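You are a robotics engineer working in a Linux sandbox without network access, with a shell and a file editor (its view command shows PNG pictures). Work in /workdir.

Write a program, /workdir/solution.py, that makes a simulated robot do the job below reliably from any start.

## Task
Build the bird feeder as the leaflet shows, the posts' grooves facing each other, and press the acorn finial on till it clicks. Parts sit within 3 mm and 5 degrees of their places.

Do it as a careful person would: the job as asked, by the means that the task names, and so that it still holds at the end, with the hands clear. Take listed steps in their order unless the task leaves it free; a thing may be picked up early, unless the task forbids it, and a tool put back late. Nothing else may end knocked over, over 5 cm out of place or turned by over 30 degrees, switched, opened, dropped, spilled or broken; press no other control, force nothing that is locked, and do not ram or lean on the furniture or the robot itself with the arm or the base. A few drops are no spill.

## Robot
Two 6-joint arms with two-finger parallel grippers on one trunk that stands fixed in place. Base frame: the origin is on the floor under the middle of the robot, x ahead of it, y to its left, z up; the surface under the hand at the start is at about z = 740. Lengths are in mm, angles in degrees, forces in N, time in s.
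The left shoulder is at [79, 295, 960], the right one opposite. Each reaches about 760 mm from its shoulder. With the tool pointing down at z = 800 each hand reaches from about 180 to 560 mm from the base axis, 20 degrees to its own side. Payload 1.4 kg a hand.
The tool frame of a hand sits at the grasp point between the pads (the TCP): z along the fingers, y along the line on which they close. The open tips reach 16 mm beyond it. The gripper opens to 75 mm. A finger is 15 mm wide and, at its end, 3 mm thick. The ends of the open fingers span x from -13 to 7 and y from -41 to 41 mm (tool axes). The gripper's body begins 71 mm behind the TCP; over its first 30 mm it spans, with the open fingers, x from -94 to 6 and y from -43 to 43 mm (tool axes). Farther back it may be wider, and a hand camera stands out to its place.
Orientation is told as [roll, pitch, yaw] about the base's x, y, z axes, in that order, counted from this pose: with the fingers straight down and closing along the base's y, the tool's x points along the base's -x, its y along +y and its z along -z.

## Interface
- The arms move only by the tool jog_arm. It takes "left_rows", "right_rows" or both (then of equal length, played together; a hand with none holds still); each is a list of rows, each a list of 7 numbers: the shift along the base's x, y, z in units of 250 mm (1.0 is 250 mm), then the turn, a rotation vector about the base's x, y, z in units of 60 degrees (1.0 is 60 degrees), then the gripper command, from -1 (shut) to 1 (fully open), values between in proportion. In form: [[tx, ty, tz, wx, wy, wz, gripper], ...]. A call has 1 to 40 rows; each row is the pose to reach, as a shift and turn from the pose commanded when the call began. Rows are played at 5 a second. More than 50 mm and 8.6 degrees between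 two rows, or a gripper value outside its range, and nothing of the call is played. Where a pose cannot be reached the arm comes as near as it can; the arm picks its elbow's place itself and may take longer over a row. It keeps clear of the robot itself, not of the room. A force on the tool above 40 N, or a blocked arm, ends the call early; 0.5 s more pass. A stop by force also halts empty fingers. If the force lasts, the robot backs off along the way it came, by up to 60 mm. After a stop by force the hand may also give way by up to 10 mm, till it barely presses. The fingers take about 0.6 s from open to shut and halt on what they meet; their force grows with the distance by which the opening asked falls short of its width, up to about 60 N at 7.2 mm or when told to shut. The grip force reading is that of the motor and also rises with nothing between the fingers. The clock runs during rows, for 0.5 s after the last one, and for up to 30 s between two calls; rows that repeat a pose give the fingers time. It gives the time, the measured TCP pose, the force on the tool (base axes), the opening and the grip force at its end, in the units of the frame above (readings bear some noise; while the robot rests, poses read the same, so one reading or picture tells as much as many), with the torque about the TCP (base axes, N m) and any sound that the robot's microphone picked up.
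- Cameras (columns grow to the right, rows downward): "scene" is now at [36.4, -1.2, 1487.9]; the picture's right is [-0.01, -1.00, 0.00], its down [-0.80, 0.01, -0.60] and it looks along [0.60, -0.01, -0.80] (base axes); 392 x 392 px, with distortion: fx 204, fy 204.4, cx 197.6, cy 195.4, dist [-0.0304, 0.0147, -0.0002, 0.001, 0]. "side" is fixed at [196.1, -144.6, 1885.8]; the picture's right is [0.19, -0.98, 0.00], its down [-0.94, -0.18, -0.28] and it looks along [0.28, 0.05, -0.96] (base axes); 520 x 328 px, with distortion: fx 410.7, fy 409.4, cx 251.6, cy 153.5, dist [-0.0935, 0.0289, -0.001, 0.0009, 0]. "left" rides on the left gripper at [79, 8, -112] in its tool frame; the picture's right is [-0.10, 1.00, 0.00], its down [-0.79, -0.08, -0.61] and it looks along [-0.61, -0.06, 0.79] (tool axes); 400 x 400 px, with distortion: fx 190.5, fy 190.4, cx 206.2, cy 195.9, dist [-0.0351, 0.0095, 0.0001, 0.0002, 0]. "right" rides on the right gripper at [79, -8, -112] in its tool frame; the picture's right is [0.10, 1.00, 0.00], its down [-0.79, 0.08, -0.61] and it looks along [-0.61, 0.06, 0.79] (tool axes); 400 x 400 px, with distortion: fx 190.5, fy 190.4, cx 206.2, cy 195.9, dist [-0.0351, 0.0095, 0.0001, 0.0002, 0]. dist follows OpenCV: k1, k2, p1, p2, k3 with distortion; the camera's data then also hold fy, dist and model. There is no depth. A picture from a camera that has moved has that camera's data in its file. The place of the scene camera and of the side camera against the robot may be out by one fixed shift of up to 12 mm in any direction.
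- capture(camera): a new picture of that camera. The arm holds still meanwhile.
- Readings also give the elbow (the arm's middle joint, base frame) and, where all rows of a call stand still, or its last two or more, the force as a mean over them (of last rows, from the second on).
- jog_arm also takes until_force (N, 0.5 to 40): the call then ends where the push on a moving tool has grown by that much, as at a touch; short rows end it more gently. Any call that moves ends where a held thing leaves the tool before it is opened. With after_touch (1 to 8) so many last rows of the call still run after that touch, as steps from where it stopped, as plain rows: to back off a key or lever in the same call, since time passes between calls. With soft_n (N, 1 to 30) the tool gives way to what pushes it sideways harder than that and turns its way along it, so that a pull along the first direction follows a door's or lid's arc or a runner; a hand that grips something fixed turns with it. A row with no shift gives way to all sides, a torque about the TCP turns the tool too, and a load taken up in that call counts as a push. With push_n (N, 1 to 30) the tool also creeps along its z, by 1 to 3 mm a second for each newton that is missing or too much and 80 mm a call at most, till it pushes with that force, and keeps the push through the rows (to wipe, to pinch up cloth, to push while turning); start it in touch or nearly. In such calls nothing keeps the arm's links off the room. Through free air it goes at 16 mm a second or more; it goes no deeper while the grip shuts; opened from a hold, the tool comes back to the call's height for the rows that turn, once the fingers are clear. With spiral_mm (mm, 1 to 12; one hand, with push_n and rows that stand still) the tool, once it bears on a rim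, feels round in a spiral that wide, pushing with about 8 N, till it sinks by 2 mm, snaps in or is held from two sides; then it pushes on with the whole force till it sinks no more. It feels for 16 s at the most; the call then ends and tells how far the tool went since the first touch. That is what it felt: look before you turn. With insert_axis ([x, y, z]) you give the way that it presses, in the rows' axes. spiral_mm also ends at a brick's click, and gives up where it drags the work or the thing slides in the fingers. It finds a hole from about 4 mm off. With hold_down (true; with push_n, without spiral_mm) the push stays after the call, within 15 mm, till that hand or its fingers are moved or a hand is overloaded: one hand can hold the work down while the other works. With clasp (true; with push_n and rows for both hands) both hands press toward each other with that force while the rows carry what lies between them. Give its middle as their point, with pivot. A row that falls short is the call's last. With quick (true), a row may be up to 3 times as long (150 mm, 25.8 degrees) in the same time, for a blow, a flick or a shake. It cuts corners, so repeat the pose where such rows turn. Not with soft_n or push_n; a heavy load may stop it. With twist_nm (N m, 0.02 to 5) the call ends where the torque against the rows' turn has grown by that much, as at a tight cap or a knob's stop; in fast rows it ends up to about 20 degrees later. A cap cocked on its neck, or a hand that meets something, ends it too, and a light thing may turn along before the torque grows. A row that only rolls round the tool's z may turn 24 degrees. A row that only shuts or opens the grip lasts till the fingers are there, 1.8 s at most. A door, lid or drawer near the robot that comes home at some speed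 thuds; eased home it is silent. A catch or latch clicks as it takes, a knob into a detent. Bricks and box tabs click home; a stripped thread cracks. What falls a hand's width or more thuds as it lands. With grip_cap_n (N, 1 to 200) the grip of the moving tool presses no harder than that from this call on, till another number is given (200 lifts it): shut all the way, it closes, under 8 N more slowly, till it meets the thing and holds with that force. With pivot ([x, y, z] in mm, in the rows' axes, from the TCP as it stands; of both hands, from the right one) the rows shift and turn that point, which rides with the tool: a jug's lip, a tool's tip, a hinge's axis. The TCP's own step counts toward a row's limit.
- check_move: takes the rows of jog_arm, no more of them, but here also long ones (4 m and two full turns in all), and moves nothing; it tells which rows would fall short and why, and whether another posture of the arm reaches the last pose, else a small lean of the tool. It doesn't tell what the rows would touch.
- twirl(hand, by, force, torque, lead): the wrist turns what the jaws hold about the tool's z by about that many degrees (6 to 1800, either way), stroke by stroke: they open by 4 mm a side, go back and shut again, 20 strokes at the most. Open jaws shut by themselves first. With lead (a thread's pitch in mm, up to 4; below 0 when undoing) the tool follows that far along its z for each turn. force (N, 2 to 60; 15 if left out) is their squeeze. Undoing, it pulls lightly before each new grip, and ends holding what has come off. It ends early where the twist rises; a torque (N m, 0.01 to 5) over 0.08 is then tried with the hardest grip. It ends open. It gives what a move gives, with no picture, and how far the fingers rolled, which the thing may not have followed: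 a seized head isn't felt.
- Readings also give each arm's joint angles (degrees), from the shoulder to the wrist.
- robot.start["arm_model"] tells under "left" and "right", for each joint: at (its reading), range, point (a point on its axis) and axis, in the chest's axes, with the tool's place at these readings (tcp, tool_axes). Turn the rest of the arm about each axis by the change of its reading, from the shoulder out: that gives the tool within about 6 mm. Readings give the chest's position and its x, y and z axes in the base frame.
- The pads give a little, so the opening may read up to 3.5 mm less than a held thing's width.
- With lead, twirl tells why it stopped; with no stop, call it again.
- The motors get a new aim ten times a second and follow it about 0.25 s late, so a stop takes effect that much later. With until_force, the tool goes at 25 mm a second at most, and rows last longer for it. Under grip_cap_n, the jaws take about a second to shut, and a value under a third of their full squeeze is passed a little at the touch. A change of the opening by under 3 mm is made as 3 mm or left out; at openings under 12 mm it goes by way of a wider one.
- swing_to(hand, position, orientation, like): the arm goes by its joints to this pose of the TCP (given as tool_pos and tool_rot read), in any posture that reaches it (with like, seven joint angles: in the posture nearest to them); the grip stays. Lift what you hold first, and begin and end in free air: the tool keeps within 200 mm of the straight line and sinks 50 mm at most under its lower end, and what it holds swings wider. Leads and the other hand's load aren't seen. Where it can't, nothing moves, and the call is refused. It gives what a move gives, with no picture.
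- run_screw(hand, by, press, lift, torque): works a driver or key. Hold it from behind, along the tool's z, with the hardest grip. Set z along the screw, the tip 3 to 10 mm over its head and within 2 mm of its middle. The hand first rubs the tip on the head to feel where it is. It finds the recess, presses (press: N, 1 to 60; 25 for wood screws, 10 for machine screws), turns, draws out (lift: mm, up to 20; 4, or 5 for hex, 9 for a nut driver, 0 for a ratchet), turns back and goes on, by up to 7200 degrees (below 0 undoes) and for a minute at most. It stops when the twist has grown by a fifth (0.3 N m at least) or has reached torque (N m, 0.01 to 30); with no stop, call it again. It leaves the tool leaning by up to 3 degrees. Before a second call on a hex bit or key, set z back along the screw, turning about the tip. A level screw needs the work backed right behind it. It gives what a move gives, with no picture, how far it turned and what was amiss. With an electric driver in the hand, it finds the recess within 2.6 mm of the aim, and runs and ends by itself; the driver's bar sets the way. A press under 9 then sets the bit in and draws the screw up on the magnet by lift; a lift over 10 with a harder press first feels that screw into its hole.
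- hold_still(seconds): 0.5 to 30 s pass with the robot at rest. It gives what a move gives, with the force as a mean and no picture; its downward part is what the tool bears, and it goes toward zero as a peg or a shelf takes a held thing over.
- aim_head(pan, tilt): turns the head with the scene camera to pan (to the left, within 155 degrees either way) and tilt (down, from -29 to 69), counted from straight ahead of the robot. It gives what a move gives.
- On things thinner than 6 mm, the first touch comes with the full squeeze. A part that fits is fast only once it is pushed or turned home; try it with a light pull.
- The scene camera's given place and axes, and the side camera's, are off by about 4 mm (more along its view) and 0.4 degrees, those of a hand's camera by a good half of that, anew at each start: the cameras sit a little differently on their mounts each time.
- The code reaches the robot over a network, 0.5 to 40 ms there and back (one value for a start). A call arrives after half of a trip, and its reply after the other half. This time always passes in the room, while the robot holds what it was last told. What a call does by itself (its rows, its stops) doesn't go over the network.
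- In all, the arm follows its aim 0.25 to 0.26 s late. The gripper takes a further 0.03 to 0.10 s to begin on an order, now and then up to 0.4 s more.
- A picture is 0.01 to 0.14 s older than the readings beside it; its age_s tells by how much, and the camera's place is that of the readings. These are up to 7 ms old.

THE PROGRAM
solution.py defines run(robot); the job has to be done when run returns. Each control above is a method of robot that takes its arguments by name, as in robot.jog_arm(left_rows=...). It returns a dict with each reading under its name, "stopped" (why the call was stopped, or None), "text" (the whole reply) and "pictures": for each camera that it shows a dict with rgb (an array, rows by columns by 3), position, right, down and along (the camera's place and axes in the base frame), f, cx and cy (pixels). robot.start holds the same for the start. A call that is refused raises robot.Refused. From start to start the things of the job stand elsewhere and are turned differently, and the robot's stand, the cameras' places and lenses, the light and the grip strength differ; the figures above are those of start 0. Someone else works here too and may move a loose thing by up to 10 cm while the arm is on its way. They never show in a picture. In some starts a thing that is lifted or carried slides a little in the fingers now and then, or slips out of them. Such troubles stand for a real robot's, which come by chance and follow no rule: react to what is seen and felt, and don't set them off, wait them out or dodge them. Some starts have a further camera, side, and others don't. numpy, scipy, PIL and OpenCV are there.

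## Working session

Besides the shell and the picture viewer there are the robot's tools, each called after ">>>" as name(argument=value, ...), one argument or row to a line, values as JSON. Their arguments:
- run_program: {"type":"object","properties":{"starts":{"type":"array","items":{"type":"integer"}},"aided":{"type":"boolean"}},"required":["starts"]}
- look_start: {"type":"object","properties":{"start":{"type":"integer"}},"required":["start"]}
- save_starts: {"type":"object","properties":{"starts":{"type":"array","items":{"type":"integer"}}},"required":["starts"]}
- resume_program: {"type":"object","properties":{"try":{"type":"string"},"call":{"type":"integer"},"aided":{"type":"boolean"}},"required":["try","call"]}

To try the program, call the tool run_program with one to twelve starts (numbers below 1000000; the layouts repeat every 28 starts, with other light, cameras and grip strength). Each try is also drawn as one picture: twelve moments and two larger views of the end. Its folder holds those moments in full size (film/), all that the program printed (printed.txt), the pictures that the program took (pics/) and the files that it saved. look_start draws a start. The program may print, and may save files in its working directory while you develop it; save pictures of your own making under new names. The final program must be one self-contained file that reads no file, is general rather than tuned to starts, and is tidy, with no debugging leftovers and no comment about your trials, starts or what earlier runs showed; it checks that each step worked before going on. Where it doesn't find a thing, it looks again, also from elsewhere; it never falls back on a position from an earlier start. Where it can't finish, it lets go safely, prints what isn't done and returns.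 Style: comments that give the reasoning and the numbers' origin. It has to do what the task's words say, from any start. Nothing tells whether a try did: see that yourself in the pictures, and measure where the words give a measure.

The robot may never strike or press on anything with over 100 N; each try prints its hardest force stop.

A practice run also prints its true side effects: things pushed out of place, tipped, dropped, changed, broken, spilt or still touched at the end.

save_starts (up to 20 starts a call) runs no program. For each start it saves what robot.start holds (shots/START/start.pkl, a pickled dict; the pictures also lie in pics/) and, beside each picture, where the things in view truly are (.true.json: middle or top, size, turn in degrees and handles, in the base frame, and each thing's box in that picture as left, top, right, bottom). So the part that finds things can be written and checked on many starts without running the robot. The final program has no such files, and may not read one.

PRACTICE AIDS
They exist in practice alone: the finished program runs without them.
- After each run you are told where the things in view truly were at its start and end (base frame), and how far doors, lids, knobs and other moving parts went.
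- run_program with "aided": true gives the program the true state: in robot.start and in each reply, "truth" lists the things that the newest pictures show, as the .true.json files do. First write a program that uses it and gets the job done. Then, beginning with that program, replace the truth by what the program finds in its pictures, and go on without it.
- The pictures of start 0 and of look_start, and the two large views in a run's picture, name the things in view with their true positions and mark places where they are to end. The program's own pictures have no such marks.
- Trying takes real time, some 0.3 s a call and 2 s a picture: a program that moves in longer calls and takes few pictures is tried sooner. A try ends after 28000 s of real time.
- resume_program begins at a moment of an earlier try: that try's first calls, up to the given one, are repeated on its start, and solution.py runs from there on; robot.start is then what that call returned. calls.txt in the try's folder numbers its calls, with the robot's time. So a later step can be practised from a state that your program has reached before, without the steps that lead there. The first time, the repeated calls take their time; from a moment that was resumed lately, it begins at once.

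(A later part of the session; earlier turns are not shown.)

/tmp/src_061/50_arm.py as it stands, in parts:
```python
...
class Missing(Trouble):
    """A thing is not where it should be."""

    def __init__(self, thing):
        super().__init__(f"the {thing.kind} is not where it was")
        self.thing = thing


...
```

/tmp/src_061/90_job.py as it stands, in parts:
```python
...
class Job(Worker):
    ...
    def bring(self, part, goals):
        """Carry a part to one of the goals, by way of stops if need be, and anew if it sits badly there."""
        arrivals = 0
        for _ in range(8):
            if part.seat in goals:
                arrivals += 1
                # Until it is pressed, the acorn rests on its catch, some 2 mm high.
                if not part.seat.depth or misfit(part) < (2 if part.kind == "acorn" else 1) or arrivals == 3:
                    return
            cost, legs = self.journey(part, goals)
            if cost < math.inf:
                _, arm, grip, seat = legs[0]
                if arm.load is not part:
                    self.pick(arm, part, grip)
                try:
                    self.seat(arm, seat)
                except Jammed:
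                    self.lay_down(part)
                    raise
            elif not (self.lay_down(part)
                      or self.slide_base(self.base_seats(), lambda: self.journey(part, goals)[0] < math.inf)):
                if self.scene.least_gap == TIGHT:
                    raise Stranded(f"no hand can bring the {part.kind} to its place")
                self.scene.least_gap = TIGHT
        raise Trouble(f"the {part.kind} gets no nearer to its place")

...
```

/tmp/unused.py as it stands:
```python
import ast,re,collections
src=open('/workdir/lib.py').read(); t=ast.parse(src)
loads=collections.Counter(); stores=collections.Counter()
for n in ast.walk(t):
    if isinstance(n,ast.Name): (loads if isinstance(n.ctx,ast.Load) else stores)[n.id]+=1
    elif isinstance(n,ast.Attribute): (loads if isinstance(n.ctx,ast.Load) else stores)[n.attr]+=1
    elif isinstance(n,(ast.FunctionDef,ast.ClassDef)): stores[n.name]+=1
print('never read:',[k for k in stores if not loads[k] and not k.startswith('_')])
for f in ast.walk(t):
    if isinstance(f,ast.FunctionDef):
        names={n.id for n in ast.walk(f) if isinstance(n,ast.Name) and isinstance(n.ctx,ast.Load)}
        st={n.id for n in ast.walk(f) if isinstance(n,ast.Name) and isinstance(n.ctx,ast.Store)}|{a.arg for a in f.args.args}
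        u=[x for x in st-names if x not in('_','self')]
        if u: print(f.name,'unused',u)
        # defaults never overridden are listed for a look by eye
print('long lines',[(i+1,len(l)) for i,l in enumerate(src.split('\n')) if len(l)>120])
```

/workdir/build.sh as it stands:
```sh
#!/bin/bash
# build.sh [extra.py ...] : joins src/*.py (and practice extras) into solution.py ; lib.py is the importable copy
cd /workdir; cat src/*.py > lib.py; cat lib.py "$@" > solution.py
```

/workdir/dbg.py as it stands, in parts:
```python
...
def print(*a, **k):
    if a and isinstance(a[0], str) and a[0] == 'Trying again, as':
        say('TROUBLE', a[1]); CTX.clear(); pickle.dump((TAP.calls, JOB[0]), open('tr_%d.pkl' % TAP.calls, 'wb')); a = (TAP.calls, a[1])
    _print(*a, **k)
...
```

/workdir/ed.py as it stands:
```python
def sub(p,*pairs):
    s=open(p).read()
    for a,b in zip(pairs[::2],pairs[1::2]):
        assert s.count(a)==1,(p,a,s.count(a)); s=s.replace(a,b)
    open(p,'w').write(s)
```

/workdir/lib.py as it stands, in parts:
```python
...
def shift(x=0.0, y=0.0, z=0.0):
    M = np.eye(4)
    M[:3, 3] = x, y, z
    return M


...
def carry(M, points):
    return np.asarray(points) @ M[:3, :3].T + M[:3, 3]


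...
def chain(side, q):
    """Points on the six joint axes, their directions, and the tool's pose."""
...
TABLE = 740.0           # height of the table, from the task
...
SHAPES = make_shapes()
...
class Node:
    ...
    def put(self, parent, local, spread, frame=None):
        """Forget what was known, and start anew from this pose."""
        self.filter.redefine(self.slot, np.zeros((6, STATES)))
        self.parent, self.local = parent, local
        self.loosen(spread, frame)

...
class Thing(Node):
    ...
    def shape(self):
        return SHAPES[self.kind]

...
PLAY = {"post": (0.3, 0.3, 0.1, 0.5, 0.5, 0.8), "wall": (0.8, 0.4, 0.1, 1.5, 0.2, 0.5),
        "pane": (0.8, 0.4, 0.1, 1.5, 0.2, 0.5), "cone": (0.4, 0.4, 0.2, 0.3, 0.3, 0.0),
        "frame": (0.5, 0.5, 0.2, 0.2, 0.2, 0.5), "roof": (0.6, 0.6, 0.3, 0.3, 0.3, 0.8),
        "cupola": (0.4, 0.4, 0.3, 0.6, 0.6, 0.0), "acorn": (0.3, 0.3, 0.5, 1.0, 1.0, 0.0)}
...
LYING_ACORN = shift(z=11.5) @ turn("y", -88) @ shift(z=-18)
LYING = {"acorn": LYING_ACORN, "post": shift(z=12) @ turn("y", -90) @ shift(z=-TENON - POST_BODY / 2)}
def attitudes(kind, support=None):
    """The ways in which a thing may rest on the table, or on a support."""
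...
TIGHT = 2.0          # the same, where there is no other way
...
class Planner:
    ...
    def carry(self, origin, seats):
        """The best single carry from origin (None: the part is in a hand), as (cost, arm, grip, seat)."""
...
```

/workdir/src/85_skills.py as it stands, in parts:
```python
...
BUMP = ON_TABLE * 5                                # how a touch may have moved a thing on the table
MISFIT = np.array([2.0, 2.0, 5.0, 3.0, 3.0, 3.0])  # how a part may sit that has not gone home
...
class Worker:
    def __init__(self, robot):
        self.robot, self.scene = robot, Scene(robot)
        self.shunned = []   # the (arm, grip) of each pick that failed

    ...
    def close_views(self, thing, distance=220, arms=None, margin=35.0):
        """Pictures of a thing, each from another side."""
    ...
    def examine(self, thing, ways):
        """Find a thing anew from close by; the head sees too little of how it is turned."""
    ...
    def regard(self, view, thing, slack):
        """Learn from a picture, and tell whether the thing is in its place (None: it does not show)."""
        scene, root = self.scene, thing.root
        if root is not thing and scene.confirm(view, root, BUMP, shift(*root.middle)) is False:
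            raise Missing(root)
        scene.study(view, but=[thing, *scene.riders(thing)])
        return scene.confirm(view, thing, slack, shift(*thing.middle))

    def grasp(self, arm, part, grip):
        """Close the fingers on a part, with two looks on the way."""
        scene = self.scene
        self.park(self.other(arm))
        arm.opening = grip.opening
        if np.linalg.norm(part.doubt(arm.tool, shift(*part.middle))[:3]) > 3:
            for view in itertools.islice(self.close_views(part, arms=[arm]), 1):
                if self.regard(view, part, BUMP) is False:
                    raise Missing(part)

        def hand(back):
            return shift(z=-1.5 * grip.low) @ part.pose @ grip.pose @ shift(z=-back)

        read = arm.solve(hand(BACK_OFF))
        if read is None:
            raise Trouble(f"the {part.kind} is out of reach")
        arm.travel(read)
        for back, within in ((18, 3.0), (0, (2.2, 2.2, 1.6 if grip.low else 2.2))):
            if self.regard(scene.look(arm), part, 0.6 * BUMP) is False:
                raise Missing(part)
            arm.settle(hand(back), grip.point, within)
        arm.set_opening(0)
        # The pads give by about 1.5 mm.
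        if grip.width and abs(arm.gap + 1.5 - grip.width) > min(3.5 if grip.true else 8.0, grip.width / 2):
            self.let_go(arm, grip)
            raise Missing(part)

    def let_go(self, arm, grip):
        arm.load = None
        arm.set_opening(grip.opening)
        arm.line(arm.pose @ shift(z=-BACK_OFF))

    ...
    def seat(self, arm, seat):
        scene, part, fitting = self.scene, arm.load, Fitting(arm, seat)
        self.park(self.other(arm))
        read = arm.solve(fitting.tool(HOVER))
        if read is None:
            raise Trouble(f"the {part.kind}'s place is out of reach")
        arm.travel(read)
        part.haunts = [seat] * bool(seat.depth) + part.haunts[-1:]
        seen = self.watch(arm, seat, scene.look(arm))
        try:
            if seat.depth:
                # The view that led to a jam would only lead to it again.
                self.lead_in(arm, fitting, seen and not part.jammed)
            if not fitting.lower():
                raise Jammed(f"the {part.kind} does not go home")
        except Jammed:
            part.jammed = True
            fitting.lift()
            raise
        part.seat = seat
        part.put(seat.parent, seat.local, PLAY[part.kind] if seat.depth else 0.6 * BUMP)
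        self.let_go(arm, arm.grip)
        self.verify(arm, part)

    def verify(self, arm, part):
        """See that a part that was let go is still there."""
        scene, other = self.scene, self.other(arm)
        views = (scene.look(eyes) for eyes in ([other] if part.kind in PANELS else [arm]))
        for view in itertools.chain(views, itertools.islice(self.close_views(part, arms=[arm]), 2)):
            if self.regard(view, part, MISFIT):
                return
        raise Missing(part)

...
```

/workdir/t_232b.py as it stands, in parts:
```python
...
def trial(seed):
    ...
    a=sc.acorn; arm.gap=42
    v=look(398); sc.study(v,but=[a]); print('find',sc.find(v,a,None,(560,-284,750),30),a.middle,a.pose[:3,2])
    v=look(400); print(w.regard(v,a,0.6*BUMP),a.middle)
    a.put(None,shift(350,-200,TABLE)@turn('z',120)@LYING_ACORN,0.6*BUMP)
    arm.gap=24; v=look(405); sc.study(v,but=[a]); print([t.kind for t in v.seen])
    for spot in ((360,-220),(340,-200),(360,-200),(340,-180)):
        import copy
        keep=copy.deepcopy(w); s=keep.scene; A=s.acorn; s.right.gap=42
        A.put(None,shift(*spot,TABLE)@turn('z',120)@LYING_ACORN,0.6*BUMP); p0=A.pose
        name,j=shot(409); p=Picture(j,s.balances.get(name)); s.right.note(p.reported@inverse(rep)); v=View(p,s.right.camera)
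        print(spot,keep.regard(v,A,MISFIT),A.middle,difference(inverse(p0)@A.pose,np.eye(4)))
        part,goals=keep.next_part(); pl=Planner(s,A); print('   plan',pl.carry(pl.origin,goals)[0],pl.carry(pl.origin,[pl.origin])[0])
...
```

```bash
cd /workdir; cat ed.py; grep -n "class Shape" -A45 src/20_shapes.py | head -90; grep -n "Missing(" src/*.py
```

```text
def sub(p,*pairs):
    s=open(p).read()
    for a,b in zip(pairs[::2],pairs[1::2]):
        assert s.count(a)==1,(p,a,s.count(a)); s=s.replace(a,b)
    open(p,'w').write(s)
19:class Shape:
20-    def __init__(self, colour):
21-        self.colour = colour
22-        self.lines = np.zeros((0, 2, 3))
23-        self.lathes = []
24-        self.planes = np.zeros((0, MOST_FACES, 4))
25-        self.hulls, self.colours = [], []
26-
27-    def solid(self, points, colour=None):
28-        faces = np.unique(ConvexHull(points).equations.round(4), axis=0)
29-        # Past a sharp edge the faces alone would make distances seem too short; the bounding box mends that.
30-        box = np.vstack([np.eye(3), -np.eye(3)])
31-        faces = np.vstack([faces, np.column_stack([box, -(points @ box.T).max(0)])])[:MOST_FACES]
32-        padded = np.tile([0.0, 0.0, 0.0, -1e4], (1, MOST_FACES, 1))
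33-        padded[0, :len(faces)] = faces
34-        self.planes = np.concatenate([self.planes, padded])
35-        self.hulls.append(np.array(points, float))
36-        self.colours.append(colour or self.colour)
37-        self.corners = np.concatenate(self.hulls)
38-        self.centre = (self.corners.min(0) + self.corners.max(0)) / 2
39-        self.radius = np.linalg.norm(self.corners - self.centre, axis=1).max()
40-        return self
41-
42-    def box(self, half, low, high, half_y=None, at=(0, 0)):
43-        return self.solid(np.vstack([square(half, low, half_y, at), square(half, high, half_y, at)]))
44-
45-    def fence(self, inner, outer, low, high):
46-        """Four bars round a square opening."""
47-        middle, half = (inner + outer) / 2, (outer - inner) / 2
48-        for sign in (1, -1):
49-            self.box(half, low, high, outer, (sign * middle, 0)).box(outer, low, high, half, (0, sign * middle))
50-        return self.wires(square(outer, low), square(outer, high)).wires(square(inner, low), square(inner, high))
51-
52-    def loop(self, points):
53-        self.lines = np.concatenate([self.lines, np.stack([np.roll(points, 1, 0), points], 1)])
54-        return self
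55-
56-    def wires(self, lower, upper):
57-        self.lines = np.concatenate([self.lines, np.stack([lower, upper], 1)])
58-        self.loop(lower).loop(upper)
59-        self.lines = self.lines[np.sort(np.unique(self.lines, axis=0, return_index=True)[1])]
60-        return self
61-
62-    def prism(self, lower, upper, colour=None):
63-        return self.wires(lower, upper).solid(np.vstack([lower, upper]), colour)
64-
src/50_arm.py:40:class Missing(Trouble):
src/50_arm.py:244:                raise Missing(self.load)
src/85_skills.py:118:            raise Missing(root)
src/85_skills.py:130:                    raise Missing(part)
src/85_skills.py:141:                raise Missing(part)
src/85_skills.py:147:            raise Missing(part)
src/85_skills.py:174:            raise Missing(root)
src/85_skills.py:252:        raise Missing(part)
src/90_job.py:248:            raise Missing(scene.acorn)
```

```bash
cd /workdir; cp -r src /tmp/src_062; python3 - <<'E'
from ed import sub
sub('src/85_skills.py',
'''        part.seat = seat
        part.put(seat.parent, seat.local, PLAY[part.kind] if seat.depth else 0.6 * BUMP)
        self.let_go(arm, arm.grip)
''','''        part.seat = seat
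        if seat.depth:
            part.put(seat.parent, seat.local, PLAY[part.kind])
        else:
            drop = max(carry(seat.pose, part.shape.corners)[:, 2].min() - TABLE, 0.0)
            part.put(None, shift(z=-drop) @ seat.pose, 0.6 * BUMP)
        self.let_go(arm, arm.grip)
''',
'''        for view in itertools.chain(views, itertools.islice(self.close_views(part, arms=[arm]), 2)):
            if self.regard(view, part, MISFIT):
''','''        # On the table it can only have shifted along it; one picture could not tell that from having sunk in.
        slack = MISFIT if part.parent else BUMP
        for view in itertools.chain(views, itertools.islice(self.close_views(part, arms=[arm]), 2)):
            if self.regard(view, part, slack):
''')
sub('src/90_job.py',
'''                self.scene.least_gap = TIGHT
''','''                # Before giving up, make do with less room, and make sure of how a loose part lies.
                self.scene.least_gap = TIGHT
                if part.parent is None and not self.examine(part, attitudes(part.kind)):
                    raise Missing(part)
''')
sub('src/50_arm.py',
'''    def __init__(self, thing):
        super().__init__(f"the {thing.kind} is not where it was")
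''','''    def __init__(self, thing, how="is not where it was"):
        super().__init__(f"the {thing.kind} {how}")
''',
'''                raise Missing(self.load)
''','''                raise Missing(self.load, "has slipped out of the fingers")
''')
sub('src/85_skills.py',
'''                return
        raise Missing(part)
''','''                return
        raise Missing(part, "is not where it was let go")
''',
'''            self.let_go(arm, grip)
            raise Missing(part)
''','''            self.let_go(arm, grip)
            raise Missing(part, "is not between the fingers")
''')
E
python3 - <<'E'
import sys; sys.path.insert(0,'/workdir')
from t_off import *
for k in ('acorn','cupola','cone','frame','roof','post'):
    print(k, carry(LYING.get(k,np.eye(4)),SHAPES[k].corners)[:,2].min())
E
sed -i 's/keep.regard(v,A,MISFIT)/keep.regard(v,A,BUMP)/; s/for spot in (.*/for spot in ((360,-220),(340,-200),(360,-200),(340,-180),(355,-195),(355,-205),(345,-205),(358,-192),(342,-208)):/' t_232b.py; python3 t_232b.py | paste - - | cut -c1-170
```

```text
acorn -0.4228909308241473
cupola 0.0
cone 0.0
frame 0.0
roof 0.0
post -1.7763568394002505e-15
find True [ 564.  -280.3  751.5] [1.  0.2 0. ]	True [ 565.2 -281.1  751.5]
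['base']	(360, -220) False [ 360.  -220.   751.5] [0. 0. 0. 0. 0. 0.]
   plan 1.8973510519359773 0.46362543724783584	(340, -200) True [ 351.1 -199.   750.3] [ -1.4 -10.2   4.6  -0.3   0.   -0.4]
   plan 1.8794097468167288 0.4959041019337628	(360, -200) True [ 355.2 -203.   746.7] [-4.8  5.7  0.   0.   0.  -0.2]
   plan inf inf	(340, -180) False [ 340.  -180.   751.5] [0. 0. 0. 0. 0. 0.]
   plan 1.8668287590793025 0.5244145114563193	(355, -195) True [ 351.6 -197.   751.3] [-0.2  4.   0.   0.  -0.   0.1]
   plan 1.8795560581350368 0.4920237347711455	(355, -205) True [ 355.  -205.2  746.3] [-5.2  0.1  0.  -0.   0.  -0.2]
   plan inf inf	(345, -205) True [ 351.3 -201.5  748.9] [-2.6 -7.2 -0.   0.  -0.  -0.1]
   plan 2.1090404545283863 0.49301778322289336	(358, -192) True [ 351.7 -195.6  752.2] [ 0.7  7.3  0.   0.  -0.   0.2]
   plan 1.8806563651025785 0.4919371566531177	(342, -208) True [ 348.8 -196.   752.9] [  1.6 -12.8  -6.9  -2.9   0.   -0.9]
   plan 1.8744078881980049 0.5252591525383317	
```

```bash
cd /workdir; python3 - <<'E'
from ed import sub
sub('src/85_skills.py',
'''            drop = max(carry(seat.pose, part.shape.corners)[:, 2].min() - TABLE, 0.0)
            part.put(None, shift(z=-drop) @ seat.pose, 0.6 * BUMP)
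''','''            # It drops onto the table and may shift along that; the axes of a lying part are not the table's.
            rest = shift(z=min(TABLE - carry(seat.pose, part.shape.corners)[:, 2].min(), 0.0)) @ seat.pose
            part.put(None, rest, 0.6 * BUMP, shift(*carry(rest, part.shape.centre)))
''')
sub('t_232b.py',"@LYING_ACORN,0.6*BUMP); p0","@LYING_ACORN,0.6*BUMP,shift(*spot,751.5)); p0")
E
python3 t_232b.py | tail -n +4 | paste - - | cut -c1-170; grep -n "\.put(\|\.loosen(" src/*.py
```

```text
(360, -220) False [ 360.  -220.   751.5] [0. 0. 0. 0. 0. 0.]	   plan 1.8973510519359773 0.46362543724783584
(340, -200) True [ 349.4 -198.6  751.5] [-0.1 -8.9  3.5 -0.3  0.  -0. ]	   plan 1.8784864452434291 0.4954509877297361
(360, -200) True [ 352.9 -199.   751.5] [ 0.2  5.6 -4.4 -0.2  0.  -0. ]	   plan 1.8793611584420944 0.49566407486935266
(340, -180) False [ 340.  -180.   751.5] [0. 0. 0. 0. 0. 0.]	   plan 1.8668287590793025 0.5244145114563193
(355, -195) True [ 351.9 -197.8  751.5] [-0.   4.   0.9 -0.3  0.  -0. ]	   plan 1.8792763593581605 0.49544316126911975
(355, -205) True [ 352.1 -200.1  751.5] [ 0.2  0.  -5.7  0.   0.   0. ]	   plan 1.8793273949025733 0.4948706331818962
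(345, -205) True [ 350.4 -199.9  751.5] [ 0.1 -7.3 -1.7 -0.1  0.  -0. ]	   plan 1.8785605125378098 0.4955189423547635
(358, -192) True [ 352.4 -197.1  751.5] [-0.1  7.3  1.6 -0.3  0.  -0. ]	   plan 1.8795587139834378 0.49507357636451077
(342, -208) True [ 349.  -196.2  751.5] [  0.2 -12.7  -6.7  -2.5   0.   -0.1]	   plan 1.8708001522112876 0.5186403456082059
src/40_estimate.py:84:        self.loosen(spread, frame)
src/50_arm.py:164:            self.tool.loosen(SLOP * math.sqrt(1 - kept ** 2))
src/60_scene.py:63:            part.put(seat.parent, seat.local, PLAY[part.kind])
src/60_scene.py:128:            self.head.put(None, picture.reported, [8.0, 8.0, 9.0, 0.5, 0.5, 0.5])
src/60_scene.py:221:        thing.put(None, pose, slack + (0, 0, 0.1, 0.05, 0.05, 0), shift(*carry(pose, thing.shape.centre)))
src/60_scene.py:226:            thing.loosen(ON_TABLE * (2, 2, 0, 0, 0, 60 / thing.shape.radius), shift(*thing.middle))
src/60_scene.py:297:            thing.loosen(loose, frame)
src/85_skills.py:163:        part.loosen((0.4, 2.0, 0.4, 2.0, 0.7, 2.0), pads)
src/85_skills.py:242:            part.put(seat.parent, seat.local, PLAY[part.kind])
src/85_skills.py:246:            part.put(None, rest, 0.6 * BUMP, shift(*carry(rest, part.shape.centre)))
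src/85_skills.py:263:        part.put(seat.parent, seat.local, PLAY[part.kind])
src/85_skills.py:295:        thing.put(None, last, np.zeros(6))
src/85_skills.py:306:                thing.put(None, last, np.zeros(6))
src/85_skills.py:343:        thing.put(None, shift(*end[:2, 3], TABLE) @ turn("z", heading(end)), BUMP)
```

```bash
cd /workdir; ./build.sh; python3 /tmp/unused.py; python3 -m pyflakes solution.py 2>&1 | head; diff /tmp/clean_062.py solution.py; awk 'length>120' solution.py | wc -l; cp solution.py /tmp/clean_063.py
```

```text
never read: ['run']
long lines []
python3.13: No module named pyflakes
976,977c976,977
<     def __init__(self, thing):
<         super().__init__(f"the {thing.kind} is not where it was")
---
>     def __init__(self, thing, how="is not where it was"):
>         super().__init__(f"the {thing.kind} {how}")
1177c1177
<                 raise Missing(self.load)
---
>                 raise Missing(self.load, "has slipped out of the fingers")
2099c2099
<             raise Missing(part)
---
>             raise Missing(part, "is not between the fingers")
2193c2193,2198
<         part.put(seat.parent, seat.local, PLAY[part.kind] if seat.depth else 0.6 * BUMP)
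---
>         if seat.depth:
>             part.put(seat.parent, seat.local, PLAY[part.kind])
>         else:
>             # It drops onto the table and may shift along that; the axes of a lying part are not the table's.
>             rest = shift(z=min(TABLE - carry(seat.pose, part.shape.corners)[:, 2].min(), 0.0)) @ seat.pose
>             part.put(None, rest, 0.6 * BUMP, shift(*carry(rest, part.shape.centre)))
2200a2206,2207
>         # On the table it can only have shifted along it; one picture could not tell that from having sunk in.
>         slack = MISFIT if part.parent else BUMP
2202c2209
<             if self.regard(view, part, MISFIT):
---
>             if self.regard(view, part, slack):
2204c2211
<         raise Missing(part)
---
>         raise Missing(part, "is not where it was let go")
2438a2446
>                 # Before giving up, make do with less room, and make sure of how a loose part lies.
2439a2448,2449
>                 if part.parent is None and not self.examine(part, attitudes(part.kind)):
>                     raise Missing(part)
0
```

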